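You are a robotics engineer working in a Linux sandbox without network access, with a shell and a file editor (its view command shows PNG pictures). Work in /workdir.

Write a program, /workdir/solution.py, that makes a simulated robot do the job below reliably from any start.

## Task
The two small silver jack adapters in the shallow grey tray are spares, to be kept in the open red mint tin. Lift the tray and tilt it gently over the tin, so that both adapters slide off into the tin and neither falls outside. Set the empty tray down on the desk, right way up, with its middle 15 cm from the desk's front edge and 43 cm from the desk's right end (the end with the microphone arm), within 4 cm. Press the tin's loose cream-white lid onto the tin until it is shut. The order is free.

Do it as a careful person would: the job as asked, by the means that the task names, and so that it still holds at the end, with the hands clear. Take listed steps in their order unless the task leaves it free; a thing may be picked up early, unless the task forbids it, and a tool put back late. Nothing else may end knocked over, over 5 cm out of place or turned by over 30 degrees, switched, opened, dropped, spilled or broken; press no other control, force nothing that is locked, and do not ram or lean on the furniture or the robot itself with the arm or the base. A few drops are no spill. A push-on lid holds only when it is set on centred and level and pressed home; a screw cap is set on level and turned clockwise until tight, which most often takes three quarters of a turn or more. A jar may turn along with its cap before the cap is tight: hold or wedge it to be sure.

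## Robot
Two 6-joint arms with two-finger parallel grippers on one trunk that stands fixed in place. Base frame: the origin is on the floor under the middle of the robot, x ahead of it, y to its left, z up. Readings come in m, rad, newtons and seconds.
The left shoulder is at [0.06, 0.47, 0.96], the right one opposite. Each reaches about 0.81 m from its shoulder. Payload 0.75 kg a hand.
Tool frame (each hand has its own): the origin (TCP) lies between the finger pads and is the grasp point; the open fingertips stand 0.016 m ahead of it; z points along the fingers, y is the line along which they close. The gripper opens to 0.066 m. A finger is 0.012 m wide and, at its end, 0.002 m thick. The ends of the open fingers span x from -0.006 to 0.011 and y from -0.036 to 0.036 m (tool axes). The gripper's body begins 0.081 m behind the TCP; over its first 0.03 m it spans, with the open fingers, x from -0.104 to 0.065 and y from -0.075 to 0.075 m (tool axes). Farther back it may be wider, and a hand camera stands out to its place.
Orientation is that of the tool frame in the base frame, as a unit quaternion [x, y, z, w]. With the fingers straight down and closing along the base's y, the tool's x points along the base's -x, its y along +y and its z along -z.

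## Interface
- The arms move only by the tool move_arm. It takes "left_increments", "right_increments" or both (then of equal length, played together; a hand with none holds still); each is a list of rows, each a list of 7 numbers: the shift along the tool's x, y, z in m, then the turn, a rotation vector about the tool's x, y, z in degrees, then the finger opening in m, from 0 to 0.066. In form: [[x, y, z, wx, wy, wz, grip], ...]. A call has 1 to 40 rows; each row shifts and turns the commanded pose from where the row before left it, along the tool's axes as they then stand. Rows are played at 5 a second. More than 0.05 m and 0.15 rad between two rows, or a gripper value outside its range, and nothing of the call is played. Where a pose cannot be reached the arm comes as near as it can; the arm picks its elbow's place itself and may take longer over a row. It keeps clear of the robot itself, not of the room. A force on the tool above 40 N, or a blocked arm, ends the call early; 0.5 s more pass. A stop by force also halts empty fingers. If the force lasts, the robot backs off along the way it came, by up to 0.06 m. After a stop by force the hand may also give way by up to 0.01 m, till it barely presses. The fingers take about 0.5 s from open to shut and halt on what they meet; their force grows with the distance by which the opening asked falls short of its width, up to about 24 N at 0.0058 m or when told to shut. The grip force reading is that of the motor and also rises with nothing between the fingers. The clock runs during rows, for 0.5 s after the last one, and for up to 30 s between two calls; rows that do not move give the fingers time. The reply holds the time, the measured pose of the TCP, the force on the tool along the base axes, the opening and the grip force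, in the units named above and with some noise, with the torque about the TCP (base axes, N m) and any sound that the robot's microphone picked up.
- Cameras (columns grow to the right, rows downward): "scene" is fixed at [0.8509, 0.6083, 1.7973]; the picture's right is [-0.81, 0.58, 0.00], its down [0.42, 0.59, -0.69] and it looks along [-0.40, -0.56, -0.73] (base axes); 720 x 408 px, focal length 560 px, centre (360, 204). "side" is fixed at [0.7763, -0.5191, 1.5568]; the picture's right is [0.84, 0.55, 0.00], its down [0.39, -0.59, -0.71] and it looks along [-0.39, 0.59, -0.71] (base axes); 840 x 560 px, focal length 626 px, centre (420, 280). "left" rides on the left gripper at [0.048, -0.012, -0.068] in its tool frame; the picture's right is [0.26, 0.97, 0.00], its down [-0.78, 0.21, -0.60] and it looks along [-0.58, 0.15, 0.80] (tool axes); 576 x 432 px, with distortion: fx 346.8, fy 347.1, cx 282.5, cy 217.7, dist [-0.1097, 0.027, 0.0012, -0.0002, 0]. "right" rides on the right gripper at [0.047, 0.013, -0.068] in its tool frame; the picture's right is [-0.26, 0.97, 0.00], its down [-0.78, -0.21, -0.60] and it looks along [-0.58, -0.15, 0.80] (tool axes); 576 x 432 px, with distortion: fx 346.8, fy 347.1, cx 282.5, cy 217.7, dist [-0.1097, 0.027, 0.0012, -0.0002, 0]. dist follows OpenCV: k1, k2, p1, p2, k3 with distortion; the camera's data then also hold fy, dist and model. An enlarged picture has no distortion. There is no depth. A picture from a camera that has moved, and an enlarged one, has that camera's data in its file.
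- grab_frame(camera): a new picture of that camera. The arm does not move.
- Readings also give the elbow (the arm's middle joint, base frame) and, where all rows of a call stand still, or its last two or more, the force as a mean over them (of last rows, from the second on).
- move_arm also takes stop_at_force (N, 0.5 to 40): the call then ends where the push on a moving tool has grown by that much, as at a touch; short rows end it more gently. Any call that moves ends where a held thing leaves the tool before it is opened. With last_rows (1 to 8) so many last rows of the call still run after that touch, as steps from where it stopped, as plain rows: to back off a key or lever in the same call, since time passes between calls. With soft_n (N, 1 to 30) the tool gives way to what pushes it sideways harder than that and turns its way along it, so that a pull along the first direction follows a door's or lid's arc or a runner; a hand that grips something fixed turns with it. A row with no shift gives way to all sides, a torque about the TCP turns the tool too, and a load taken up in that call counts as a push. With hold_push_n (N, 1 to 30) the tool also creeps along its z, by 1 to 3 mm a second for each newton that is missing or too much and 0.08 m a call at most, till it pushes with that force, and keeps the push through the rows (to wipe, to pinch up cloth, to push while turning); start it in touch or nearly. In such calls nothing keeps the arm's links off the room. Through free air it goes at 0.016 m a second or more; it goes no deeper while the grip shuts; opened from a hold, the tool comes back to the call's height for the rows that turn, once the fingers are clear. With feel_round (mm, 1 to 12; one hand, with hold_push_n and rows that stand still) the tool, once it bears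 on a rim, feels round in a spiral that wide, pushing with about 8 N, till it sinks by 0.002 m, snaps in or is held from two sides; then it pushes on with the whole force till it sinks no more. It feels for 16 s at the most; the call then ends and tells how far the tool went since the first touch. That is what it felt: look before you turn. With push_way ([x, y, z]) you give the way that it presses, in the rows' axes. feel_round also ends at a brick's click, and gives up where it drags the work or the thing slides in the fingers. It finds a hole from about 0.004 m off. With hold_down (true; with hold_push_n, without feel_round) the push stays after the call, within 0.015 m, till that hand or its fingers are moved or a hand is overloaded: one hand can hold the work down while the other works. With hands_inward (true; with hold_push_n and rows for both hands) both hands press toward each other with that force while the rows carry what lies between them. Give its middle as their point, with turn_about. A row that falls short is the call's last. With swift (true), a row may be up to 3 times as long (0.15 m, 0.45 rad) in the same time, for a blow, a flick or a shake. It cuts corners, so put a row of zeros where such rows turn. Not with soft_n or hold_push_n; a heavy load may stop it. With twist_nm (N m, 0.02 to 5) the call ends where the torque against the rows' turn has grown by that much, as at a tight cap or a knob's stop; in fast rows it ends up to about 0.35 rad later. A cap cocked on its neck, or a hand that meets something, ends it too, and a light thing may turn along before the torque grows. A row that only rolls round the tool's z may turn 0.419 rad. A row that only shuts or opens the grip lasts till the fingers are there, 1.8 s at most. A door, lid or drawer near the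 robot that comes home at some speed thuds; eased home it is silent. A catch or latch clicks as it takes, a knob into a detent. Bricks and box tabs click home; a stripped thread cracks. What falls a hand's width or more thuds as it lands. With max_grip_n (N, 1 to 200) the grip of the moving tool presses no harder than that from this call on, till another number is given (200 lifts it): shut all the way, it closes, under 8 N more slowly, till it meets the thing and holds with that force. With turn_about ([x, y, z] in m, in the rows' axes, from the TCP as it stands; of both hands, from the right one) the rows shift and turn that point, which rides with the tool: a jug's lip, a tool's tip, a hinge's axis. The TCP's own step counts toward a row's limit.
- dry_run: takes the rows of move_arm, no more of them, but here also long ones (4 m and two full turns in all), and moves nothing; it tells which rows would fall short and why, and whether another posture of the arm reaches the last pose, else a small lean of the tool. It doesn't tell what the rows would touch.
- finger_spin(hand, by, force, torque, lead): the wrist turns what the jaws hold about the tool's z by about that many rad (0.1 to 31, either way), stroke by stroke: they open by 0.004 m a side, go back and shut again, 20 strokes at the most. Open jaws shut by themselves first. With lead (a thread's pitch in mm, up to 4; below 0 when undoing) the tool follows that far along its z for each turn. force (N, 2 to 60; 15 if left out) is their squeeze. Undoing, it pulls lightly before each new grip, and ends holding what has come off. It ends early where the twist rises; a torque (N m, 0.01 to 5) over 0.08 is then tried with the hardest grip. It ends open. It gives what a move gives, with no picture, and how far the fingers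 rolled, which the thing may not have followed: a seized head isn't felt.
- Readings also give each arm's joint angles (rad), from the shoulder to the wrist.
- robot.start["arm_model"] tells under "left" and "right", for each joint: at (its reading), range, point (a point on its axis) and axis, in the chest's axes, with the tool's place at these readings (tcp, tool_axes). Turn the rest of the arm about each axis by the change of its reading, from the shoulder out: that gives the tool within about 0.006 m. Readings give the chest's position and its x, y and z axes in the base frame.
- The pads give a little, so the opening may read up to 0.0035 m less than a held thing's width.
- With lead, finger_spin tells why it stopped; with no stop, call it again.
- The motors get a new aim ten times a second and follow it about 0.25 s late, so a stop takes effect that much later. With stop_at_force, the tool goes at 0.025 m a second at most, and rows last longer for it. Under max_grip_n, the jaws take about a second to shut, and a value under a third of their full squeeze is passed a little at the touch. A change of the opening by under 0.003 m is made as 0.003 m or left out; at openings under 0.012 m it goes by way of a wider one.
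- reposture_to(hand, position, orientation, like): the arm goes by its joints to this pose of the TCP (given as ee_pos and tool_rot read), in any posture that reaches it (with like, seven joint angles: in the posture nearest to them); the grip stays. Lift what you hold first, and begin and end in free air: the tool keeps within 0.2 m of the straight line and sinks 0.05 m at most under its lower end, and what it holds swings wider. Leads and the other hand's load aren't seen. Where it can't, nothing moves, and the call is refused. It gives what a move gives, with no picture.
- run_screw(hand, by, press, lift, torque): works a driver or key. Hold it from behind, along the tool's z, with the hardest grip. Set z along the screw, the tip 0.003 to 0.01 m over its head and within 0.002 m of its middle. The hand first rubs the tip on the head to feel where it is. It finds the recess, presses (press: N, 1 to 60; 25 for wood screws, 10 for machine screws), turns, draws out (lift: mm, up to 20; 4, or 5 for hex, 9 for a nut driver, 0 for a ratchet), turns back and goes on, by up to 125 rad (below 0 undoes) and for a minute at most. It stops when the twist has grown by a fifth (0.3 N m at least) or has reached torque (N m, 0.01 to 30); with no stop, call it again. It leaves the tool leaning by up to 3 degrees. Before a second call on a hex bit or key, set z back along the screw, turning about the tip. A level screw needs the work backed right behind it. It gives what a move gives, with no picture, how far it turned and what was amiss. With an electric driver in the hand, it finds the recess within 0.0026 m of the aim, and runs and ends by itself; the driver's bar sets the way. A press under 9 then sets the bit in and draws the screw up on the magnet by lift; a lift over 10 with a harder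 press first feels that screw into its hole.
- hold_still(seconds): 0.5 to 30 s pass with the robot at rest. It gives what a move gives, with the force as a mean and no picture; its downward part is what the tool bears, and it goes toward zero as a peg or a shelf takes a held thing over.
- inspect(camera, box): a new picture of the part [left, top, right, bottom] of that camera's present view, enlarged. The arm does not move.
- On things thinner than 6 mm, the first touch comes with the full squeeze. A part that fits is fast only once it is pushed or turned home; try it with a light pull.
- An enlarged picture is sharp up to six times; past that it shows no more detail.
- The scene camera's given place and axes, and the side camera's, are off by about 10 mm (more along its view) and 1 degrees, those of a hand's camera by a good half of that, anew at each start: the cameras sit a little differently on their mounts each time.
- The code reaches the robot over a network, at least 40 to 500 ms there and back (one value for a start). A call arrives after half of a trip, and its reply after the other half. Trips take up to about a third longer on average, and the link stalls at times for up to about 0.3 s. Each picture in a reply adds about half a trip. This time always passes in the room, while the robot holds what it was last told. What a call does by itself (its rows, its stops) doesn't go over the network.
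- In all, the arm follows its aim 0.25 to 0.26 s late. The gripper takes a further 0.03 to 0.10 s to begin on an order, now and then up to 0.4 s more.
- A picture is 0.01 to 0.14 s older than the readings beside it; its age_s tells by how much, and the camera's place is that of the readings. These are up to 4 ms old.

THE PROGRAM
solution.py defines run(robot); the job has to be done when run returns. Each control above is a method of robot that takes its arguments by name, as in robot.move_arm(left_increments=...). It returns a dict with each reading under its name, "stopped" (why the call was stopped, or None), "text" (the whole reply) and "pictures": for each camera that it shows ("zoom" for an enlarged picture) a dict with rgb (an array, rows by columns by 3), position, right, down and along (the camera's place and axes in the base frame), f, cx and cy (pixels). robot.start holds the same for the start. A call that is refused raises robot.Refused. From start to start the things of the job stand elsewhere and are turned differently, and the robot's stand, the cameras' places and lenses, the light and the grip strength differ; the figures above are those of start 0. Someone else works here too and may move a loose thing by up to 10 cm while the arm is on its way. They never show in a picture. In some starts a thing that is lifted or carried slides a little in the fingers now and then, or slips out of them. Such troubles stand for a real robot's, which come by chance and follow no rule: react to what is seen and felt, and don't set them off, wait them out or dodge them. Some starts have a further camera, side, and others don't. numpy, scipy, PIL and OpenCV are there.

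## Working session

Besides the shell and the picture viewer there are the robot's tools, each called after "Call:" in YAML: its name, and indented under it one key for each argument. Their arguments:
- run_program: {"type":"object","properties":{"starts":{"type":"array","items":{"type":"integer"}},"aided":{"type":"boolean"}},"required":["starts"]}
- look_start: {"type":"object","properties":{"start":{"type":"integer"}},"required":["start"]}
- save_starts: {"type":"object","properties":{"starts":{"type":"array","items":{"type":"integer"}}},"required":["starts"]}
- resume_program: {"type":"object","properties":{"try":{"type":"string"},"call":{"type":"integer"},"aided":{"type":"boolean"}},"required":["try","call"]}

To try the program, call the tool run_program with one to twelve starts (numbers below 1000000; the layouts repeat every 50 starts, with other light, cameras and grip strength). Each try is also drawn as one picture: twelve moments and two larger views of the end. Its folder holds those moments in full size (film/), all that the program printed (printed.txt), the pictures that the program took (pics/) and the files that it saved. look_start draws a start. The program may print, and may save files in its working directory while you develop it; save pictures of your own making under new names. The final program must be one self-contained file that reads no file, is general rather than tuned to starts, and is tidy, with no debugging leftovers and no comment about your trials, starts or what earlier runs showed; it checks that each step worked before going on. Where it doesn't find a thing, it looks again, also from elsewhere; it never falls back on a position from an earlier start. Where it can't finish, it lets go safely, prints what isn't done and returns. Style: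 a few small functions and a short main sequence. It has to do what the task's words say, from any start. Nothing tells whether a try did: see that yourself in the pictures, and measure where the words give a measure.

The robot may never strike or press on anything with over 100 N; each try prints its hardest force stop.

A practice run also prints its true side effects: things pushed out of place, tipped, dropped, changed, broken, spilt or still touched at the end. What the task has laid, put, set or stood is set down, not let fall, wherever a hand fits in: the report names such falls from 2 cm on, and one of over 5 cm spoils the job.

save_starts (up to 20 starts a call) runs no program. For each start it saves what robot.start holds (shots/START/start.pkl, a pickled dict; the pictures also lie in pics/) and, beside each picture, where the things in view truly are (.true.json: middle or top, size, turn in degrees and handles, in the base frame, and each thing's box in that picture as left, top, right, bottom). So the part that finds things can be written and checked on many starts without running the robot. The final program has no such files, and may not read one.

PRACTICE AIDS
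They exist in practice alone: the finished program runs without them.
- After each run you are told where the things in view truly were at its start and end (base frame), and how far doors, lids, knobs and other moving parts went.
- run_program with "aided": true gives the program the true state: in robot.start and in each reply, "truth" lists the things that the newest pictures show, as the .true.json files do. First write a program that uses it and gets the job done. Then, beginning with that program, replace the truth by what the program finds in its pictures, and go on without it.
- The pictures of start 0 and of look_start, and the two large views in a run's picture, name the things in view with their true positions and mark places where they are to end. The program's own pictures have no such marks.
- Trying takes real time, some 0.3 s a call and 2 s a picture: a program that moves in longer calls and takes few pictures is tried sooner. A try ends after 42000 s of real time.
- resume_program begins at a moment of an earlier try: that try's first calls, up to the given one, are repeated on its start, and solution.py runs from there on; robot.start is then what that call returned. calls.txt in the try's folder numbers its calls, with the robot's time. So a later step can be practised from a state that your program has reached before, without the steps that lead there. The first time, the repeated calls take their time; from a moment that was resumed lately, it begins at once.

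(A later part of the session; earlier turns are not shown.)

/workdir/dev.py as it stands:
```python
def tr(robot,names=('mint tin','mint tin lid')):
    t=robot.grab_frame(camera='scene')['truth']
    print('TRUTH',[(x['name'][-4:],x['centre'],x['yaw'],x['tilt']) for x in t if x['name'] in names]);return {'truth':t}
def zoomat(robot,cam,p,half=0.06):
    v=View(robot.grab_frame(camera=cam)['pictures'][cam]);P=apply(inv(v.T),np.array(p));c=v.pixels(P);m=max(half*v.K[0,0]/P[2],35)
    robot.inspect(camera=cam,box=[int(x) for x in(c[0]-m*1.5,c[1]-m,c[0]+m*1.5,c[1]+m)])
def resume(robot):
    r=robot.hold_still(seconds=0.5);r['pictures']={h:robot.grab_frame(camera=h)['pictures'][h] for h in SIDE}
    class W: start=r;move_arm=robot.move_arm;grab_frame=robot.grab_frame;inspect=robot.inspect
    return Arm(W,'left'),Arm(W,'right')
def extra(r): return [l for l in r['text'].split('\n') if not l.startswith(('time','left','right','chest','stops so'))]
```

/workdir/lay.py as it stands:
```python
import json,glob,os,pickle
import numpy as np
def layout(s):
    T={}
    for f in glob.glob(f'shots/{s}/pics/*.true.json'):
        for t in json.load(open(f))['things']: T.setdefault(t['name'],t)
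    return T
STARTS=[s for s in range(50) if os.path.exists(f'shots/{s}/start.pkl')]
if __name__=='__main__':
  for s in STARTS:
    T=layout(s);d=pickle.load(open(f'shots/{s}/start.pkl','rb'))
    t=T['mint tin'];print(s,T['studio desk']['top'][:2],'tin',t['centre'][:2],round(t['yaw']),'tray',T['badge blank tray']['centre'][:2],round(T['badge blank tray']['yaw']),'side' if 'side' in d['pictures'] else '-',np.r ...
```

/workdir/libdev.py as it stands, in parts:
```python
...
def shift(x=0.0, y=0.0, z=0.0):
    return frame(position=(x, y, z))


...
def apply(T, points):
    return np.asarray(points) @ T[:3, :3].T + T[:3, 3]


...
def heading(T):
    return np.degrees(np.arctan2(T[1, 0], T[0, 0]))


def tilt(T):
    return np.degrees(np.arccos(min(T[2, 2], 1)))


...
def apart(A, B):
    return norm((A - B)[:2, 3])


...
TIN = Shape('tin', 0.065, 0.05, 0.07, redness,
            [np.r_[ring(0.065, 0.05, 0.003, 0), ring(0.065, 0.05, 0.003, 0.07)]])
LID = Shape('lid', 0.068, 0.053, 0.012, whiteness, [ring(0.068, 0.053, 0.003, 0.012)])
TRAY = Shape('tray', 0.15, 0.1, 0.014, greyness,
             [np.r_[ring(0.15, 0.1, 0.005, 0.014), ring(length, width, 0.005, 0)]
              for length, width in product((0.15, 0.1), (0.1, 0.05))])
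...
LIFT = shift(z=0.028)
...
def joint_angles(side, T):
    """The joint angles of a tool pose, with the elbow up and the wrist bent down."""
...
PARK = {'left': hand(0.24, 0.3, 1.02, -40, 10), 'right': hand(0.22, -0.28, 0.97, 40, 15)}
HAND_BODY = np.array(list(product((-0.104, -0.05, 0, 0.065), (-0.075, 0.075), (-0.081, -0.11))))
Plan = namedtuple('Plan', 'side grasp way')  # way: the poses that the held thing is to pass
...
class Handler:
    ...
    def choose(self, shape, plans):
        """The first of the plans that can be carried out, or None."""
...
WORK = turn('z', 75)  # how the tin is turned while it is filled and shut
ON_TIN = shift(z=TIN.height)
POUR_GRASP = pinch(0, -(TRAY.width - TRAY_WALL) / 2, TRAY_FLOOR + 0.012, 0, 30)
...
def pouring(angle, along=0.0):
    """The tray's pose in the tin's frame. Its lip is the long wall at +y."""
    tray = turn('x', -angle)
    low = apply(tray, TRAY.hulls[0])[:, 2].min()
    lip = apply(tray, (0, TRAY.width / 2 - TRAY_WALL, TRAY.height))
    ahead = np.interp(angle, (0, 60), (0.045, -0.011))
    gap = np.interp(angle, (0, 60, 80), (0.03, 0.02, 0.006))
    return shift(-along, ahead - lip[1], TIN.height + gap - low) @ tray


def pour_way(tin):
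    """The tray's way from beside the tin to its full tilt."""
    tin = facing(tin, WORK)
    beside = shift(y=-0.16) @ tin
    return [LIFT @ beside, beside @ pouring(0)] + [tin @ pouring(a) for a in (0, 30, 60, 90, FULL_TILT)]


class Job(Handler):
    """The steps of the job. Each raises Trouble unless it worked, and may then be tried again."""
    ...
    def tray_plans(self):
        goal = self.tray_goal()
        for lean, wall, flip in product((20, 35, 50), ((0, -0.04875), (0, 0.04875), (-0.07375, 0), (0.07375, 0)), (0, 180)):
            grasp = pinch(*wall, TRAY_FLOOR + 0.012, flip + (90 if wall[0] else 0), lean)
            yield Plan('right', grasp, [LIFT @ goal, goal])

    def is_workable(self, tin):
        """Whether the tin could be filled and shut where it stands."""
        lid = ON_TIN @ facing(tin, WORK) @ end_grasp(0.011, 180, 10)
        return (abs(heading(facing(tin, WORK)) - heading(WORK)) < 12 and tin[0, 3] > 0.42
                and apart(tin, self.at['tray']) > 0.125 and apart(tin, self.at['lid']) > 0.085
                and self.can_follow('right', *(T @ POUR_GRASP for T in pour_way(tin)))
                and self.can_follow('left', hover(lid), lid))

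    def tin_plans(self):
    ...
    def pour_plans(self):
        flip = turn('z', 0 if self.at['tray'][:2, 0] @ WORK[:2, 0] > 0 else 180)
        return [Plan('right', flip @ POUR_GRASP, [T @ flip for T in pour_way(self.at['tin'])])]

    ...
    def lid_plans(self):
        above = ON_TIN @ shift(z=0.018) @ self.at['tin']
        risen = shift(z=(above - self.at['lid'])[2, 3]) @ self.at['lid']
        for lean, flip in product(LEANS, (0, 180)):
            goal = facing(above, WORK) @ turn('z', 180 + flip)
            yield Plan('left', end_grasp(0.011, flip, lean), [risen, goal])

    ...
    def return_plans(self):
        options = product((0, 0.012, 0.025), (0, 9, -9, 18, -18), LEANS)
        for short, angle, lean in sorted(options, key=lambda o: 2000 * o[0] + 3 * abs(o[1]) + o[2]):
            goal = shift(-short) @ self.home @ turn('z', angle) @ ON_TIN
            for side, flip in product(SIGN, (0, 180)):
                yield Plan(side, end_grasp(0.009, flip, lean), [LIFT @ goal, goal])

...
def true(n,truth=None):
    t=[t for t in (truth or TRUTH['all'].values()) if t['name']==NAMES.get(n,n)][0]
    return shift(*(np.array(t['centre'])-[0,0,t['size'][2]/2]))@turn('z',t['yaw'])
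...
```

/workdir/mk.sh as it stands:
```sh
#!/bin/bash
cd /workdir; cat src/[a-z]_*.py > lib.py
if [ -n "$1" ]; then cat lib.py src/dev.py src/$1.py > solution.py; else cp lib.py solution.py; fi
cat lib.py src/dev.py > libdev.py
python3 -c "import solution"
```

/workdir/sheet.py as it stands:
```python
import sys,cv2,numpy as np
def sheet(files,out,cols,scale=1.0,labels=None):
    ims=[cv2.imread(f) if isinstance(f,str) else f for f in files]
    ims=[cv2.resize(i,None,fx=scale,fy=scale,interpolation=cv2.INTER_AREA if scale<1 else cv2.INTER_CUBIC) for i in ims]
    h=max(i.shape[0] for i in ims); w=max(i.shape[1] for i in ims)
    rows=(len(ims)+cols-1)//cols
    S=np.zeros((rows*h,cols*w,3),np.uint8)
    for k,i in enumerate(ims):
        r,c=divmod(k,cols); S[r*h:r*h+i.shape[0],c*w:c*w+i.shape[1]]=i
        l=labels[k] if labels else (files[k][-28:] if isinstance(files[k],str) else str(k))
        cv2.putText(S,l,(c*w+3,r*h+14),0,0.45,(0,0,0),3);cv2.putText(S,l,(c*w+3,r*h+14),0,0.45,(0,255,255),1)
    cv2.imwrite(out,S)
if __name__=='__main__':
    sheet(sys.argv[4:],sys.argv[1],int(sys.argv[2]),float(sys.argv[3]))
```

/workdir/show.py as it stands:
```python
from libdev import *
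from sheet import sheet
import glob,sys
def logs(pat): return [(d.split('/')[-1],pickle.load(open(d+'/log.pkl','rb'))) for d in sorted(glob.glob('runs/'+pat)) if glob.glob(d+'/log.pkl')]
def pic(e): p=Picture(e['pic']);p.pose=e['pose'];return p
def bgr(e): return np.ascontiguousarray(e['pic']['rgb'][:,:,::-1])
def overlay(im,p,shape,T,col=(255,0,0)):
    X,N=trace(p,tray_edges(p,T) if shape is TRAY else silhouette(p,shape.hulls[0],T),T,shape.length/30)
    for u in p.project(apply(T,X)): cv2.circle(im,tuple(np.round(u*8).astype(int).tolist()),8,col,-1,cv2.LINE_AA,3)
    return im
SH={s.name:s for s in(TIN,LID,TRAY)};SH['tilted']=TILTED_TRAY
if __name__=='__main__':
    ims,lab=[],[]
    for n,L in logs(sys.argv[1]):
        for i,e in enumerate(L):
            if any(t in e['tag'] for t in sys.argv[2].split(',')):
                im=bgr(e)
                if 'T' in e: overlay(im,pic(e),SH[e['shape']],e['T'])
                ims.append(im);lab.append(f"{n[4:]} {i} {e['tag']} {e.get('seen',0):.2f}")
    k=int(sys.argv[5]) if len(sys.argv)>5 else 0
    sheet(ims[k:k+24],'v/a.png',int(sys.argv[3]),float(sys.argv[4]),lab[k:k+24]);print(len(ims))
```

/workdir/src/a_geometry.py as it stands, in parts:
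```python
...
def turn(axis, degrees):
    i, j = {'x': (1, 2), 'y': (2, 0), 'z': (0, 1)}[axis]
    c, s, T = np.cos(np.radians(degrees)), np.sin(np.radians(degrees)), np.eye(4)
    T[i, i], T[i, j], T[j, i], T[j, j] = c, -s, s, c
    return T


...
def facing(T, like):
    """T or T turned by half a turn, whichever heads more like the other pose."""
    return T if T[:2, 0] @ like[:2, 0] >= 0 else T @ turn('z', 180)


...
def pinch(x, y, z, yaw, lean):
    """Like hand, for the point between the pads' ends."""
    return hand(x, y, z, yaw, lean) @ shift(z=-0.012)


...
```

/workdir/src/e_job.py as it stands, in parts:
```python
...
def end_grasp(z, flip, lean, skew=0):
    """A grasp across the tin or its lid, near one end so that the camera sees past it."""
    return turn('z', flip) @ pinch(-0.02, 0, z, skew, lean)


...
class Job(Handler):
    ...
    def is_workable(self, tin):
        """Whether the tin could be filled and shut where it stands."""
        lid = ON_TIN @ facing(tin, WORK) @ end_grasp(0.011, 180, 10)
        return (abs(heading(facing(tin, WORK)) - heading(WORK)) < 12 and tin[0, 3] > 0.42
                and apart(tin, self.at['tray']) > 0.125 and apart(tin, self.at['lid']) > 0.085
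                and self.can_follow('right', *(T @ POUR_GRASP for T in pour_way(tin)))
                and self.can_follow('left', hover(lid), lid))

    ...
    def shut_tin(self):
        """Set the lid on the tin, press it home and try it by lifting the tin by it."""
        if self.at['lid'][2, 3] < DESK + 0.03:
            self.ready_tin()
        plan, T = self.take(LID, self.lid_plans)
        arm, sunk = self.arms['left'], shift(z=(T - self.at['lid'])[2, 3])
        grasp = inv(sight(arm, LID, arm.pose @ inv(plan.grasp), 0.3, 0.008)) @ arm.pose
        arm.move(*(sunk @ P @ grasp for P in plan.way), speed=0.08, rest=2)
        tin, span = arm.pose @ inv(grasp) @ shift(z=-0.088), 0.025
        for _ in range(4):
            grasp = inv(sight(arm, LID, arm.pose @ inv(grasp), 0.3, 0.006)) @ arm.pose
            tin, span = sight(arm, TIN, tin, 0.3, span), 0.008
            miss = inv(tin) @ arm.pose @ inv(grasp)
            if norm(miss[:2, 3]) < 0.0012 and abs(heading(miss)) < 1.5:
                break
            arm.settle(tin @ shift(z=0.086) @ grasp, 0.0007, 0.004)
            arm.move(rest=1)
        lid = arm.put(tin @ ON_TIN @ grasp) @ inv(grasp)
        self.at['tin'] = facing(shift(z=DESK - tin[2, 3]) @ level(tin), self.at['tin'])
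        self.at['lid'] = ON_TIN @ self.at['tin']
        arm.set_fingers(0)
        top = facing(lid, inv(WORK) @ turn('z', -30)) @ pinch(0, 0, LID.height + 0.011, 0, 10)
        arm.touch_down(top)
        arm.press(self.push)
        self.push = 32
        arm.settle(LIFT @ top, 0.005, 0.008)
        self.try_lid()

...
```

```bash
cd /workdir; python3 - <<'E'
from libdev import *
corner=shift(.24,-.67,.8)
for y in(-0.02,0.03,0.08):
  tin=shift(.445,y,.8)@WORK
  print(y)
  for T in pour_way(tin):
    P=T@POUR_GRASP;print('  ',joint_angles('right',P).round(0),apply(inv(corner)@P,HAND_BODY)[:,2].min().round(3),apply(P,(0,0,-.2)).round(3))
E
```

```text
-0.02
   [ 23.  28.  96.  36.  42. -76.] 0.092 [ 0.465 -0.295  1.027]
   [ 23.  22.  91.  30.  51. -68.] 0.164 [ 0.467 -0.296  1.099]
   [ 39.  38.  63.  21.  55. -44.] 0.164 [ 0.467 -0.136  1.099]
   [ 47.  29.  76. -15.  35. -27.] 0.162 [ 0.392 -0.116  1.117]
   [ 55.  26.  90. -82.  33.  24.] 0.142 [ 0.32  -0.096  1.075]
   [  64.   33.   99. -120.   61.   50.] 0.1 [ 0.249 -0.077  0.975]
   [  67.   48.   98. -137.   91.   49.] 0.017 [ 0.227 -0.071  0.869]
0.03
   [ 29.  32.  90.  33.  41. -68.] 0.092 [ 0.465 -0.245  1.027]
   [ 29.  26.  85.  28.  51. -60.] 0.164 [ 0.467 -0.246  1.099]
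   [ 43.  47.  47.  17.  61. -37.] 0.164 [ 0.467 -0.086  1.099]
   [ 51.  37.  62. -16.  42. -24.] 0.162 [ 0.392 -0.066  1.117]
   [ 58.  33.  76. -74.  37.  16.] 0.142 [ 0.32  -0.046  1.075]
   [  67.   40.   86. -115.   60.   43.] 0.1 [ 0.249 -0.027  0.975]
   [  70.   53.   84. -135.   86.   42.] 0.017 [ 0.227 -0.021  0.869]
0.08
   [ 34.  36.  82.  29.  42. -59.] 0.092 [ 0.465 -0.195  1.027]
   [ 34.  31.  77.  25.  52. -53.] 0.164 [ 0.467 -0.196  1.099]
   [ 47.  66.  11.  14.  77. -28.] 0.164 [ 0.467 -0.036  1.099]
   [ 54.  48.  42. -17.  52. -24.] 0.162 [ 0.392 -0.016  1.117]
   [ 61.  43.  60. -65.  42.   6.] 0.142 [0.32  0.004 1.075]
   [  69.   48.   70. -109.   59.   33.] 0.1 [0.249 0.023 0.975]
   [  71.   61.   68. -133.   81.   35.] 0.017 [0.227 0.029 0.869]
```

```bash
cd /workdir; python3 - <<'E'
s=open('src/d_steps.py').read()
s=s.replace("HAND_BODY = np.array(list(product((-0.104, -0.05, 0, 0.065), (-0.075, 0.075), (-0.081, -0.11))))",
"HAND_BODY = np.array([*product((-0.04, 0.04), (-0.075, 0.075), (-0.081, -0.11)),\n                      *product((-0.104, 0.07), (-0.04, 0.04), (-0.07, -0.13))])")
open('src/d_steps.py','w').write(s)
s=open('src/e_job.py').read()
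s=s.replace("""    ahead = np.interp(angle, (0, 60), (0.045, -0.011))
""","""    along += np.interp(angle, (0, 45), (0.04, 0))
    ahead = np.interp(angle, (0, 60), (0.055, -0.011))
""")
s=s.replace("beside = shift(y=-0.16) @ tin\n    return [LIFT @ beside, beside @ pouring(0)]","beside = shift(y=-0.16) @ tin\n    return [LIFT @ beside, shift(z=0.1) @ beside]")
open('src/e_job.py','w').write(s)
E
./mk.sh log; cat > t13.py <<'E'
from libdev import *
from lay import *
import time
class R: pass
for s in STARTS:
    r=R();r.start=pickle.load(open(f'shots/{s}/start.pkl','rb'));j=Job(r)
    L=layout(s);xd,yd=L['studio desk']['top'][:2];j.corner=shift(xd-.18,yd-.71,.8)
    for n in('tin','lid','tray'): j.at[n]=true(n,L.values())
    j.tray_from_afar=j.at['tray'];t=time.time()
    p=j.choose(TIN,j.tin_plans());print(s,j.is_workable(j.at['tin']),p and (p.side,round(180-tilt(p.grasp)),p.way[-1][:2,3]-[0,yd]),end='')
    if not p: print();continue
    j.home=j.at['tin'];j.at['tin']=p.way[-1]
    print('  pour',bool(j.choose(TRAY,j.pour_plans())),bool(j.choose(TRAY,j.tray_plans())),bool(j.choose(LID,j.lid_plans())),end='')
    j.at['lid']=ON_TIN@j.at['tin'];p=j.choose(LID,j.return_plans());print('  back',p and (p.side,round(180-tilt(p.grasp)),round(apart(j.home,p.way[-1]),3),round(heading(inv(j.home)@p.way[-1]))),round(time.time()-t,1))
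E
python3 t13.py
```

```text
0 False ('left', 40, array([0.445, 0.03 ]))  pour True True True  back ('left', 50, np.float64(0.0), 9) 0.3
1 False ('right', 40, array([ 0.445, -0.01 ]))  pour True True True  back ('right', 40, np.float64(0.0), 0) 0.1
2 False ('right', 30, array([0.445, 0.03 ]))  pour True True True  back ('right', 30, np.float64(0.0), 0) 0.1
3 False ('left', 10, array([ 0.445, -0.01 ]))  pour True True True  back ('left', 10, np.float64(0.0), 0) 0.0
4 False ('left', 10, array([0.445, 0.03 ]))  pour True True True  back ('left', 20, np.float64(0.0), 0) 0.0
5 False ('right', 30, array([0.445, 0.03 ]))  pour True True True  back ('right', 30, np.float64(0.0), 0) 0.1
6 False None
7 False ('right', 40, array([ 0.445, -0.01 ]))  pour True True True  back ('right', 40, np.float64(0.0), 0) 0.1
8 False ('left', 10, array([ 0.445, -0.01 ]))  pour True True True  back ('left', 10, np.float64(0.0), 0) 0.0
9 False ('left', 30, array([0.445, 0.03 ]))  pour True True True  back ('left', 30, np.float64(0.0), 0) 0.1
10 False ('left', 10, array([ 0.445, -0.01 ]))  pour True True True  back ('left', 10, np.float64(0.0), 0) 0.0
11 False ('left', 10, array([ 0.445, -0.01 ]))  pour True True True  back ('left', 10, np.float64(0.0), 0) 0.0
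12 False ('left', 10, array([ 0.445, -0.01 ]))  pour True True True  back ('left', 10, np.float64(0.0), 0) 0.0
13 False ('right', 30, array([ 0.445, -0.01 ]))  pour True True True  back ('right', 30, np.float64(0.0), 0) 0.1
14 False ('left', 40, array([ 0.445, -0.01 ]))  pour True True True  back ('left', 40, np.float64(0.0), 0) 0.1
15 False ('left', 40, array([ 0.445, -0.01 ]))  pour True True True  back ('left', 40, np.float64(0.0), 0) 0.1
16 False ('left', 10, array([ 0.445, -0.01 ]))  pour True True True  back ('left', 10, np.float64(0.0), 0) 0.0
17 False None
18 False ('left', 10, array([ 0.445, -0.01 ]))  pour True True True  back ('left', 10, np.float64(0.0), 0) 0.0
19 False ('left', 10, array([ 0.445, -0.01 ]))  pour True True True  back ('left', 10, np.float64(0.0), 0) 0.0
20 False ('left', 10, array([ 0.445, -0.01 ]))  pour True True True  back ('left', 10, np.float64(0.0), 0) 0.0
21 False ('left', 40, array([ 0.445, -0.01 ]))  pour True True True  back ('left', 40, np.float64(0.0), 0) 0.1
22 False ('right', 30, array([ 0.445, -0.01 ]))  pour True True True  back ('right', 30, np.float64(0.0), 0) 0.0
23 False ('left', 20, array([ 0.445, -0.01 ]))  pour True True True  back ('left', 20, np.float64(0.0), 0) 0.0
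24 False ('left', 20, array([ 0.445, -0.01 ]))  pour True True True  back ('left', 20, np.float64(0.0), 0) 0.0
25 False ('right', 50, array([0.445, 0.03 ]))  pour True True True  back ('right', 50, np.float64(0.0), 0) 0.1
26 False ('left', 10, array([ 0.445, -0.01 ]))  pour True True True  back ('left', 10, np.float64(0.0), 0) 0.0
27 False ('left', 20, array([ 0.445, -0.01 ]))  pour True True True  back ('left', 20, np.float64(0.0), 0) 0.0
28 False ('left', 20, array([ 0.445, -0.01 ]))  pour True True True  back ('left', 20, np.float64(0.0), 0) 0.0Traceback (most recent call last):
  File "/workdir/t13.py", line 8, in <module>
    for n in('tin','lid','tray'): j.at[n]=true(n,L.values())
                                          ~~~~^^^^^^^^^^^^^^
  File "/workdir/libdev.py", line 908, in true
    t=[t for t in (truth or TRUTH['all'].values()) if t['name']==NAMES.get(n,n)][0]
      ~~~~~~~~~~~~~~~~~~~~~~~~~~~~~~~~~~~~~~~~~~~~~~~~~~~~~~~~~~~~~~~~~~~~~~~~~~^^^
IndexError: list index out of range
```

```bash
cd /workdir; python3 - <<'E'
s=open('src/e_job.py').read()
s=s.replace("end_grasp(0.011, 180, 10)","end_grasp(0.011, 180, 20)")
s=s.replace("""        top = facing(lid, inv(WORK) @ turn('z', -30)) @ pinch(0, 0, LID.height + 0.011, 0, 10)
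""","""        top = shift(*lid[:3, 3]) @ pinch(0, 0, LID.height + 0.011, -60, 20)
""")
open('src/e_job.py','w').write(s)
E
./mk.sh log; sed -i 's/for s in STARTS:/for s in (0,2,5,6,17,25,31,33,35,36,37,38):/' t13.py; python3 t13.py
```

```text
0 False ('left', 40, array([ 0.445, -0.   ]))  pour True True True  back ('left', 50, np.float64(0.0), 9) 0.3
2 False ('right', 30, array([ 0.445, -0.   ]))  pour True True True  back ('right', 30, np.float64(0.0), 0) 0.1
5 False ('right', 30, array([ 0.445, -0.   ]))  pour True True True  back ('right', 30, np.float64(0.0), 0) 0.1
6 False ('right', 30, array([ 0.445, -0.   ]))  pour True True True  back ('right', 30, np.float64(0.0), 0) 0.0
17 False ('left', 20, array([ 0.445, -0.   ]))  pour True True True  back ('left', 20, np.float64(0.0), 0) 0.0
25 False ('right', 50, array([ 0.445, -0.   ]))  pour True True True  back ('right', 50, np.float64(0.0), 0) 0.1
31 False ('left', 20, array([ 0.445, -0.   ]))  pour True True True  back ('left', 20, np.float64(0.0), 0) 0.0
33 False ('left', 10, array([ 0.445, -0.01 ]))  pour True True True  back ('left', 10, np.float64(0.0), 0) 0.0
35 False ('left', 20, array([ 0.445, -0.   ]))  pour True True True  back ('left', 20, np.float64(0.0), 0) 0.0
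36 False ('right', 50, array([ 0.445, -0.01 ]))  pour True True True  back ('right', 50, np.float64(0.0), 0) 0.1
37 False ('left', 10, array([ 0.445, -0.01 ]))  pour True True True  back ('left', 10, np.float64(0.0), 0) 0.0
38 False ('left', 30, array([ 0.445, -0.01 ]))  pour True True True  back ('left', 20, np.float64(0.012), 0) 0.0
```

Call:
run_program:
  starts: [3]
  aided: true

```text
start 3: the program ran to its end; ended at 500 s after 387 calls; force stops 0; side effects: none; picture: runs/014_start3/film.png
truly, at the start (base frame, m): badge blank tray middle [0.45, -0.13, 0.807], turned -90.0 degrees; mint tin middle [0.351, 0.049, 0.835], turned 151.0 degrees; jack adapter middle [0.45, -0.146, 0.809], turned -90.0 degrees; jack adapter middle [0.459, -0.121, 0.809], turned -90.0 degrees; studio desk top [0.47, 0.04, 0.8], turned -90.0 degrees; microphone boom middle [0.472, -0.286, 1.223], turned to 45.0 degrees (shut -5.0, open 45.0); mint tin lid middle [0.45, 0.15, 0.806], turned -90.0 degrees; headphones middle [0.471, 0.394, 0.842], turned -70.0 degrees; gate pedal footswitch middle [0.616, -0.142, 0.847], slid to -0.0 (shut 0.0, open 0.004)
truly, at the end (base frame, m): badge blank tray middle [0.433, -0.244, 0.807], turned -105.0 degrees; mint tin middle [0.427, 0.044, 0.835], turned 79.0 degrees; jack adapter middle [0.413, 0.043, 0.808], turned -92.0 degrees; jack adapter middle [0.423, 0.045, 0.808], turned 89.0 degrees; studio desk top [0.47, 0.04, 0.8], turned -90.0 degrees; headphones middle [0.471, 0.394, 0.842], turned -70.0 degrees; microphone arm middle [0.344, -0.579, 0.965], turned to -20.0 degrees (shut -20.0, open 80.0); mint tin lid middle [0.45, 0.15, 0.806], turned -90.0 degrees; microphone boom middle [0.472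, -0.286, 1.223], turned to 45.0 degrees (shut -5.0, open 45.0); computer mouse middle [0.39, -0.43, 0.679], turned -98.0 degrees; right arrow key middle [0.317, -0.041, 0.678], slid to -0.0 (shut 0.0, open 0.002); headphone lead middle [0.446, 0.573, 0.808]; down arrow key middle [0.317, -0.022, 0.678], slid to -0.0 (shut 0.0, open 0.002); up arrow key middle [0.337, -0.022, 0.678], slid to -0.0 (shut 0.0, open 0.002); computer keyboard middle [0.359, 0.12, 0.667], turned -90.0 degrees; left arrow key middle [0.317, -0.002, 0.678], slid to -0.0 (shut 0.0, open 0.002)
truly, parts that move: microphone boom turns from -5 (shut) to 45 (open) degrees: 45 at the start, 45 to 45 on the way, 45 at the end; gate pedal footswitch slides from 0 (shut) to 4 (open) mm: -0 at the start, -0 to -0 on the way, -0 at the end; microphone arm turns from -20 (shut) to 80 (open) degrees: -20 at the start, -20 to -20 on the way, -20 at the end; function key slides from 0 (shut) to 2 (open) mm: -0 at the start, -0 to -0 on the way, -0 at the end; left alt key slides from 0 (shut) to 2 (open) mm: -0 at the start, -0 to -0 on the way, -0 at the end; space bar slides from 0 (shut) to 2 (open) mm: -0 at the start, -0 to -0 on the way, -0 at the end; left control key slides from 0 (shut) to 2 (open) mm: -0 at the start, -0 to -0 on the way, -0 at the end; right alt key slides from 0 (shut) to 2 (open) mm: -0 at the start, -0 to -0 on the way, -0 at the end
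Trouble: the tin is not seen where it should be.
Trouble: the tin is not seen where it should be.
an adapter has stayed in the tray 251
Trouble: the tray and the edges of the desk are not seen together.
Trouble: the tray and the edges of the desk are not seen together.
Trouble: the tray and the edges of the desk are not seen together.
Trouble: the tray and the edges of the desk are not seen together.
Not done: setting the tray down at its goal, shutting the tin, putting the tin back.
```

```bash
cd /workdir; cut -c1-210 runs/014_start3/trace.txt | sed 's/  */ /g'
```

```text
 2 0.0 cal right True mm [-1.4 -6.2 15.8] deg [-0.1 -0.1 0.6]
 4 0.0 cal left False mm [-0. -0. 0.] deg [ 0. 0. -0.]
 6 0.0 cal left True mm [-1.3 2.1 3.3] deg [ 0.2 0.3 -0.6]
 9 0.0 0 find<search tray 0.61 mm [ 483.1 -154.2 790.7] deg [-3.6 0.6 87.1] vs guess [14. -1. -9.] true-err [ 33. -24. -9.] -2.9
 13 0.0 1 find<measure_desk tray 0.48 mm [ 496.2 -147.1 783.6] deg [-2.3 2.3 85.2] vs guess [ 22. 13. -16.] true-err [ 46. -17. -16.] -4.8
 16 0.0 2 find<measure_desk tray 0.69 mm [ 480.7 -156.2 801.9] deg [-1.6 1. 86.3] vs guess [ 1. -2. 2.] true-err [ 31. -26. 2.] -3.7
 17 0.0 desk mm [ 286. -685.3 800. ] deg [ 0. 0. -3.5] tray rel mm [162. 540. 0.] deg [ 0. 0. 89.8]
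 21 0.0 3 find<search lid 1.00 mm [467.5 154.2 800.4] deg [-3.3 -0.5 90.9] vs guess [0. 1. 0.] true-err [17. 4. 0.] 0.9
 24 0.0 4 find<search tin 0.95 mm [367.7 49. 798.1] deg [ -1. 1.9 151.7] vs guess [-30. 7. -2.] true-err [17. -0. -2.] 0.7
 24 0.0 ==== STEP survey True
 27 0.0 5 find<examine tin 0.89 mm [359.2 43.7 796.3] deg [ -1.4 1.6 151.1] vs guess [-20. 25. -4.] true-err [ 8. -5. -4.] 0.1
 29 0.0 6 take<g tin 0.97 mm [358.1 45.7 795.9] deg [ 1.4 -1.4 -28.7] vs guess [-1. 2. -0.] true-err [ 7. -3. -4.] 0.3
 38 46.3 grip left 0.0489
 38 46.3 took tin left mm [-22.1 0. 63.8] deg [180. 10. 180.] to mm [445. -0. 800.] deg [ 0. 0. -105.]
 46 57.2 touch left mm [ 1.1 -1. 0.1] deg [-0.2 -0.1 -0.1] [9.2, -8.0, 1.3]
 53 0.0 7 find<examine tin 0.85 mm [451.9 5.1 797. ] deg [-2.2 -1. 76.5] vs guess [-32. 44. -3.] true-err [ 8. -4. -3.] 0.5
 57 0.0 8 find<examine tray 0.67 mm [ 459.9 -127.2 791.3] deg [-1.8 1.8 87.8] vs guess [ 9. 8. -9.] true-err [10. 3. -9.] -2.2
 59 0.0 9 take<g tray 0.42 mm [ 447.2 -125. 794.8] deg [ 0.4 3.1 88.8] vs guess [-13. 2. 3.] true-err [-3. 5. -5.] -1.2
 69 86.0 touch right mm [-0. -1.1 1.7] deg [ 0.1 -0.3 0.2] [-3.0, -2.1, 4.6]
 72 90.2 grip right 0.0022
 72 90.2 took tray right mm [ -6. -48.8 25.9] deg [180. 30. 180.] to mm [451.3 5.3 926.3] deg [-120. 0. 76.5]
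 75 0.0 10 find<tilt_tray tin 0.91 mm [454.9 5. 790.5] deg [-0.8 -0.7 76.1] vs guess [-15. 36. -9.] true-err [11. -4. -9.] 0.1
 79 0.0 11 observe<tilt_tray tin 0.72 mm [454.4 6. 791.5] deg [-1.3 -1.1 76.3] vs guess [-0. 1. 1.] true-err [10. -3. -9.] 0.3
 80 0.0 12 observe<tilt_tray tilted 0.74 mm [487.6 -31.9 885.8] deg [-29.7 -1.2 79.4] vs guess [ 14. -17. -26.] true-err [15. -9. -8.] 0.4
 80 0.0 [('tray', [0.473, -0.023, 0.901], -101.0, 29), (' tin', [0.444, 0.009, 0.835], 76.0, 0), ('pter', [0.432, -0.031, 0.882], -102.0, 81), ('pter', [0.445, -0.006, 0.885], -84.0, 58)]
 81 0.0 13 marks 768 -0.0092
 84 0.0 14 observe<tilt_tray tin 0.76 mm [454.6 5.8 791.2] deg [-1.3 -1. 76.1] vs guess [ 0. -0. -0.] true-err [11. -3. -9.] 0.1
 85 0.0 15 observe<tilt_tray tilted 0.73 mm [485.8 0.4 918.4] deg [-46.6 -1.2 78.1] vs guess [-2. 5. -1.] true-err [12. -4. -3.] 2.1
 85 0.0 [('tray', [0.474, 0.004, 0.928], -104.0, 46), (' tin', [0.444, 0.009, 0.835], 76.0, 0), ('pter', [0.44, -0.005, 0.899], -104.0, 98), ('pter', [0.453, 0.02, 0.904], -90.0, 74)]
 86 0.0 16 marks 643 -0.008
 89 0.0 17 observe<tilt_tray tin 0.95 mm [454.8 5. 790.9] deg [-1.5 -0.3 75.8] vs guess [ 0. -1. -0.] true-err [11. -4. -9.] -0.2
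 90 0.0 18 observe<tilt_tray tilted 0.66 mm [502.1 1.3 940. ] deg [-61.5 -2.5 75.5] vs guess [ 4. -0. 15.] true-err [13. -5. -1.] 1.5
 90 0.0 [('tray', [0.489, 0.006, 0.948], -106.0, 61), (' tin', [0.444, 0.009, 0.835], 76.0, 0), ('pter', [0.463, -0.003, 0.912], -106.0, 113), ('pter', [0.475, 0.021, 0.919], -96.0, 89)]
 91 0.0 19 marks 500 0.0017
 94 0.0 20 observe<tilt_tray tin 0.96 mm [454.8 4.9 790.8] deg [-1.7 -0.1 75.8] vs guess [ 0. -0. -0.] true-err [11. -4. -9.] -0.2
 95 0.0 21 observe<tilt_tray tilted 0.61 mm [492.3 -3.5 918.4] deg [-75.3 -0.3 74.9] vs guess [ 4. -8. -1.] true-err [16. -9. -2.] 1.9
 95 0.0 [('tray', [0.476, 0.005, 0.927], -107.0, 76), (' tin', [0.444, 0.009, 0.835], 76.0, 0), ('pter', [0.459, -0.008, 0.886], -106.0, 136), ('pter', [0.47, 0.018, 0.893], -102.0, 104)]
 96 0.0 22 marks 783 -0.0044
 99 0.0 23 observe<tilt_tray tin 0.82 mm [454.7 5.1 790.6] deg [-1. -0.9 75.9] vs guess [-0. 0. -0.] true-err [11. -4. -9.] -0.1
100 0.0 24 observe<tilt_tray tilted 0.61 mm [483.9 4. 913.6] deg [-83.8 0.3 75.1] vs guess [-1. 0. -3.] true-err [16. -8. -1.] 1.1
100 0.0 [('tray', [0.468, 0.012, 0.922], -106.0, 84), (' tin', [0.444, 0.009, 0.835], 76.0, 0), ('pter', [0.457, -0.003, 0.88], -105.0, 144), ('pter', [0.467, 0.025, 0.887], -104.0, 112)]
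101 0.0 25 marks 988 -0.0111
117 0.0 26 observe<tilt_tray tin 0.38 mm [440.8 5.9 789.7] deg [ 1. -0.8 78. ] vs guess [-14. 1. -1.] true-err [ 20. -6. -10.] -1.0
129 169.0 touch right mm [-2. 0.4 0.3] deg [-0.2 -0.6 0.4] [-1.7, -0.7, 1.9]
138 0.0 27 find<examine tin 0.92 mm [429.3 7.9 795.8] deg [-2.1 -0.7 79.5] vs guess [-20. 39. -4.] true-err [ 8. -4. -4.] 0.5
142 0.0 28 find<examine tray 0.79 mm [ 454.4 -129.6 795.3] deg [-0.5 1.1 86.5] vs guess [ 7. 4. -5.] true-err [ 6. -2. -5.] -1.5
144 0.0 29 take<g tray 0.46 mm [ 444.7 -123.3 794.5] deg [ 0.7 3.1 86.9] vs guess [-10. 6. -1.] true-err [-3. 5. -5.] -1.1
153 201.9 touch right mm [-0.2 -0.9 1.4] deg [ 0.4 -0.3 0.6] [-1.9, -0.2, 4.6]
156 206.3 grip right 0.0022
156 206.3 took tray right mm [ -6. -48.8 25.9] deg [180. 30. 180.] to mm [428.7 8. 926.3] deg [-120. 0. 79.5]
159 0.0 30 find<tilt_tray tin 0.89 mm [433. 7.8 791.7] deg [-0.9 -0.7 79.3] vs guess [-17. 36. -8.] true-err [12. -4. -8.] 0.3
163 0.0 31 observe<tilt_tray tin 0.73 mm [432.9 8.6 792.8] deg [-1.6 -0.7 79.5] vs guess [-0. 1. 1.] true-err [12. -3. -7.] 0.5
164 0.0 32 observe<tilt_tray tilted 0.75 mm [467.5 -27.4 888.4] deg [-29.3 -1.7 83.1] vs guess [ 15. -17. -25.] true-err [16. -8. -7.] 1.1
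164 0.0 [('tray', [0.452, -0.019, 0.902], -98.0, 29), (' tin', [0.421, 0.012, 0.835], 79.0, 0), ('pter', [0.407, 0.011, 0.808], -93.0, 90), ('pter', [0.417, 0.013, 0.808], 88.0, 30)]
165 0.0 33 marks 326 -0.022
168 0.0 34 observe<tilt_tray tin 0.77 mm [433. 8.3 792.6] deg [-1.7 -0.4 79.3] vs guess [ 0. -0. -0.] true-err [12. -4. -7.] 0.3
169 0.0 35 observe<tilt_tray tilted 0.71 mm [463.4 5.2 921.5] deg [-47. -0.9 80.8] vs guess [-3. 4. -0.] true-err [12. -3. -2.] 2.8
169 0.0 [('tray', [0.451, 0.008, 0.93], -102.0, 46), (' tin', [0.421, 0.012, 0.835], 79.0, 0), ('pter', [0.407, 0.011, 0.808], -93.0, 90), ('pter', [0.417, 0.013, 0.808], 88.0, 30)]
170 0.0 36 marks 260 -0.0312
173 0.0 37 observe<tilt_tray tin 0.97 mm [433.1 7.7 791.8] deg [-1.6 -0.2 78.9] vs guess [ 0. -1. -1.] true-err [12. -4. -8.] -0.1
174 0.0 38 observe<tilt_tray tilted 0.61 mm [482.6 28.9 940.8] deg [-62.1 -1.9 79. ] vs guess [ 1. -1. 14.] true-err [14. -5. 1.] 2.0
174 0.0 [('tray', [0.469, 0.034, 0.947], -103.0, 61), (' tin', [0.421, 0.012, 0.835], 79.0, 0), ('pter', [0.407, 0.011, 0.808], -93.0, 90), ('pter', [0.417, 0.013, 0.808], 88.0, 30)]
175 0.0 39 marks 167 -0.0203
178 0.0 40 observe<tilt_tray tin 0.79 mm [433. 7.7 791.7] deg [-1.5 -0.4 79.1] vs guess [-0. -0. -0.] true-err [12. -4. -8.] 0.1
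179 0.0 41 observe<tilt_tray tilted 0.58 mm [474.2 28.3 918.3] deg [-76.7 -0.8 77.3] vs guess [ 2. -3. -2.] true-err [15. -7. 0.] 1.3
179 0.0 [('tray', [0.459, 0.035, 0.925], -104.0, 76), (' tin', [0.421, 0.012, 0.835], 79.0, 0), ('pter', [0.407, 0.011, 0.808], -93.0, 90), ('pter', [0.417, 0.013, 0.808], 88.0, 30)]
180 0.0 42 marks 243 -0.0239
183 0.0 43 observe<tilt_tray tin 0.77 mm [433. 7.7 791.6] deg [-1.2 -0.6 79.1] vs guess [-0. 0. -0.] true-err [12. -4. -8.] 0.1
184 0.0 44 observe<tilt_tray tilted 0.60 mm [470. 27.9 914.2] deg [-82.7 0.4 78.2] vs guess [ 3. -4. -4.] true-err [18. -9. -1.] 1.2
184 0.0 [('tray', [0.452, 0.037, 0.922], -103.0, 83), (' tin', [0.421, 0.012, 0.835], 79.0, 0), ('pter', [0.407, 0.011, 0.808], -93.0, 90), ('pter', [0.417, 0.013, 0.808], 88.0, 30)]
185 0.0 45 marks 374 -0.0382
201 0.0 46 observe<tilt_tray tin 0.36 mm [425.3 7.4 791.1] deg [ 1.2 -1.6 81.9] vs guess [-8. -0. -1.] true-err [24. -7. -9.] -2.1
214 285.8 touch right mm [-1.3 -1.4 0.4] deg [ 0.5 -0.8 0.4] [12.8, 7.9, 5.7]
223 0.0 47 find<examine tin 0.95 mm [408.6 8.8 795.8] deg [-2.1 -0.5 83.4] vs guess [-21. 40. -4.] true-err [ 9. -5. -4.] 0.4
226 0.0 48 find<examine tin 0.91 mm [408.3 8.5 796.6] deg [-2.2 -0.4 83.1] vs guess [-27. 45. -3.] true-err [ 8. -5. -3.] 0.1
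228 0.0 49 take<g tin 0.93 mm [403.4 9. 793.4] deg [ 1.7 1.1 -95.9] vs guess [-5. 0. -3.] true-err [ 3. -5. -7.] 1.1
238 317.1 grip left 0.0489
238 317.1 took tin left mm [-22.1 0. 63.8] deg [180. 10. 180.] to mm [445. 40. 800.] deg [ 0. 0. -105.]
249 327.6 touch left mm [-1.4 -0.1 2. ] deg [-0.1 -0.3 -0.4] [-9.5, 9.9, 1.9]
256 0.0 50 find<examine tin 0.84 mm [452. 38.9 796.9] deg [-1.8 -1.2 76.5] vs guess [-32. 44. -3.] true-err [ 8. -4. -3.] 1.5
260 0.0 51 find<examine tray 0.78 mm [ 451. -128.6 795.4] deg [-0.7 1.1 83.2] vs guess [ 6. 1. -5.] true-err [ 7. -2. -5.] -1.8
262 0.0 52 take<g tray 0.45 mm [ 441.4 -122.1 794.5] deg [ 0.5 2.6 83.6] vs guess [-10. 6. -1.] true-err [-3. 5. -6.] -1.4
273 357.6 touch right mm [-0.3 -2.7 1.3] deg [ 0.5 -0.3 0.4] [-6.8, -2.8, 3.1]
276 361.7 grip right 0.0022
276 361.7 took tray right mm [ -6. -48.8 25.9] deg [180. 30. 180.] to mm [451.4 39.1 926.3] deg [-120. 0. 76.5]
279 0.0 53 find<tilt_tray tin 0.90 mm [453.8 40.4 790.5] deg [-1.3 -0.3 75.8] vs guess [-13. 37. -10.] true-err [ 10. -3. -10.] 0.8
283 0.0 54 observe<tilt_tray tin 0.71 mm [453.9 40.8 790.4] deg [-1.4 -1. 75.9] vs guess [ 0. 0. -0.] true-err [ 10. -2. -10.] 0.9
284 0.0 55 observe<tilt_tray tilted 0.75 mm [487.3 2.9 883.6] deg [-29.3 -1. 79.5] vs guess [ 15. -17. -27.] true-err [14. -9. -9.] 0.5
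284 0.0 [('tray', [0.473, 0.012, 0.9], -101.0, 28), (' tin', [0.444, 0.043, 0.835], 75.0, 0), ('pter', [0.429, 0.043, 0.808], -96.0, 90), ('pter', [0.439, 0.044, 0.808], 85.0, 30)]
285 0.0 56 marks 285 -0.0209
288 0.0 57 observe<tilt_tray tin 0.78 mm [456.6 35.7 785. ] deg [-4. 2.1 73.5] vs guess [ 3. -5. -5.] true-err [ 13. -7. -15.] -1.5
289 0.0 58 observe<tilt_tray tilted 0.62 mm [493.6 19.9 909.2] deg [-46.9 1.8 74.7] vs guess [ 8. -12. -6.] true-err [ 20. -19. -17.] -1.3
289 0.0 [('tray', [0.474, 0.039, 0.933], -104.0, 46), (' tin', [0.444, 0.043, 0.835], 75.0, 0), ('pter', [0.429, 0.043, 0.808], -96.0, 90), ('pter', [0.439, 0.044, 0.808], 85.0, 30)]
290 0.0 59 marks 173 -0.0299
293 0.0 60 observe<tilt_tray tin 0.94 mm [454.2 40. 789.9] deg [-1.5 -0.5 75.3] vs guess [-2. 4. 5.] true-err [ 10. -3. -10.] 0.3
294 0.0 61 observe<tilt_tray tilted 0.66 mm [493.2 72.8 940.7] deg [-62.3 -1.7 76.1] vs guess [-10. 16. 16.] true-err [12. -5. -1.] 2.1
294 0.0 [('tray', [0.481, 0.078, 0.949], -106.0, 63), (' tin', [0.444, 0.043, 0.835], 75.0, 0), ('pter', [0.429, 0.043, 0.808], -96.0, 90), ('pter', [0.439, 0.044, 0.808], 85.0, 30)]
295 0.0 62 marks 240 -0.025
298 0.0 63 observe<tilt_tray tin 0.92 mm [454.2 39.5 789.5] deg [-1.2 -0.4 75.4] vs guess [-0. -1. -0.] true-err [ 10. -3. -11.] 0.4
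299 0.0 64 observe<tilt_tray tilted 0.61 mm [496.8 59.3 917.8] deg [-78.1 -1.6 75. ] vs guess [ 2. 0. -0.] true-err [14. -6. -1.] 2.0
299 0.0 [('tray', [0.483, 0.065, 0.926], -107.0, 77), (' tin', [0.444, 0.043, 0.835], 75.0, 0), ('pter', [0.429, 0.043, 0.808], -96.0, 90), ('pter', [0.439, 0.044, 0.808], 85.0, 30)]
300 0.0 65 marks 268 -0.025
303 0.0 66 observe<tilt_tray tin 0.77 mm [454.1 39.7 789.7] deg [-1. -0.6 75.5] vs guess [-0. 0. 0.] true-err [ 10. -3. -10.] 0.5
304 0.0 67 observe<tilt_tray tilted 0.60 mm [491.7 56.2 911.7] deg [-81.9 -0.2 74.7] vs guess [ 2. -4. -4.] true-err [17. -9. -2.] 0.7
304 0.0 [('tray', [0.475, 0.065, 0.921], -106.0, 82), (' tin', [0.444, 0.043, 0.835], 75.0, 0), ('pter', [0.429, 0.043, 0.808], -96.0, 90), ('pter', [0.439, 0.044, 0.808], 85.0, 30)]
305 0.0 68 marks 287 -0.0358
321 0.0 69 observe<tilt_tray tin 0.98 mm [437.1 41.2 789.1] deg [-0.8 -0.9 79.8] vs guess [-17. 1. -1.] true-err [ 10. -3. -11.] 0.8
322 0.0 70 observe<tilt_tray tilted 0.62 mm [493.4 66.2 932.3] deg [-47.4 -1.3 78.5] vs guess [16. 4. 14.] true-err [10. -3. -3.] 2.5
322 0.0 [('tray', [0.483, 0.069, 0.942], -104.0, 47), (' tin', [0.427, 0.044, 0.835], 79.0, 0), ('pter', [0.413, 0.043, 0.808], -92.0, 90), ('pter', [0.423, 0.045, 0.808], 89.0, 30)]
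323 0.0 71 marks 251 -0.0192
340 436.1 touch right mm [-0.3 -0.7 0.7] deg [ 0.3 -0.4 0.1] [2.0, 1.6, 5.1]
344 442.0 ==== STEP pour True
350 0.0 72 find<measure_desk tray 0.16 mm [ 426.6 -246.2 784.2] deg [-0.6 1.3 56.5] vs guess [ 6. 2. -16.] true-err [ -6. -2. -16.] -18.5
353 0.0 73 find<measure_desk tray 0.40 mm [ 485.2 -265. 771.4] deg [-4.7 2.8 69.5] vs guess [ 35. -4. -29.] true-err [ 52. -21. -29.] -5.5
356 0.0 74 find<measure_desk tray 0.16 mm [ 421.5 -233.2 791.2] deg [ 1.2 1.3 58.6] vs guess [ 1. 12. -9.] true-err [-11. 11. -9.] -16.4
356 0.0 measure_desk TROUBLE the tray and the edges of the desk are not seen together
360 0.0 75 find<measure_desk tray 0.40 mm [ 490.9 -264.2 760.6] deg [-5.6 0.2 71.9] vs guess [ 44. 2. -39.] true-err [ 58. -20. -39.] -3.1
363 0.0 76 find<measure_desk tray 0.33 mm [ 483.9 -255.5 776.3] deg [-2.5 2.4 70.8] vs guess [ 34. 5. -24.] true-err [ 51. -11. -24.] -4.2
366 0.0 77 find<measure_desk tray 0.15 mm [ 430.9 -231.5 785.9] deg [ 3.1 4.4 56.5] vs guess [ 8. 14. -14.] true-err [ -2. 13. -14.] -18.5
366 0.0 measure_desk TROUBLE the tray and the edges of the desk are not seen together
370 0.0 78 find<measure_desk tray 0.16 mm [ 432.8 -245.8 777.6] deg [-0.9 0.3 57.2] vs guess [ 10. 6. -22.] true-err [ -0. -2. -22.] -17.8
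373 0.0 79 find<measure_desk tray 0.37 mm [ 486.3 -253.8 775. ] deg [-3.9 3.6 69.8] vs guess [ 36. 7. -25.] true-err [ 53. -10. -25.] -5.2
376 0.0 80 find<measure_desk tray 0.16 mm [ 427.7 -238.9 783.1] deg [ 0.3 2.5 57.6] vs guess [ 5. 7. -17.] true-err [ -5. 5. -17.] -17.4
376 0.0 measure_desk TROUBLE the tray and the edges of the desk are not seen together
380 0.0 81 find<measure_desk tray 0.16 mm [ 422. -245.1 785.4] deg [ 1.1 2.4 56. ] vs guess [ 5. 4. -15.] true-err [-11. -1. -15.] -19.0
383 0.0 82 find<measure_desk tray 0.35 mm [ 481. -256.6 780.7] deg [-3.9 3.6 69.7] vs guess [ 31. 4. -19.] true-err [ 48. -13. -19.] -5.3
386 0.0 83 find<measure_desk tray 0.15 mm [ 427.2 -227.9 787.5] deg [ 0.2 2.8 57.5] vs guess [ 7. 18. -12.] true-err [ -6. 16. -12.] -17.5
386 0.0 measure_desk TROUBLE the tray and the edges of the desk are not seen together
387 500.4 ==== STEP place_tray False
```

```bash
cd /workdir; cat > pick.py <<'E'
from show import *
L=logs(sys.argv[1])[0][1];ims=[];lab=[]
for i in map(int,sys.argv[2].split(',')):
    e=L[i];im=bgr(e)
    if 'T' in e: overlay(im,pic(e),SH[e['shape']],e['T'])
    ims.append(im);lab.append(f"{i} {e['tag']} {e.get('seen',0):.2f}")
sheet(ims,'v/a.png',int(sys.argv[3]),float(sys.argv[4]),lab)
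E
python3 pick.py '014*' 12,15,18,21,24,58,72,73,1 3 0.75
```

```text
(no output)
```

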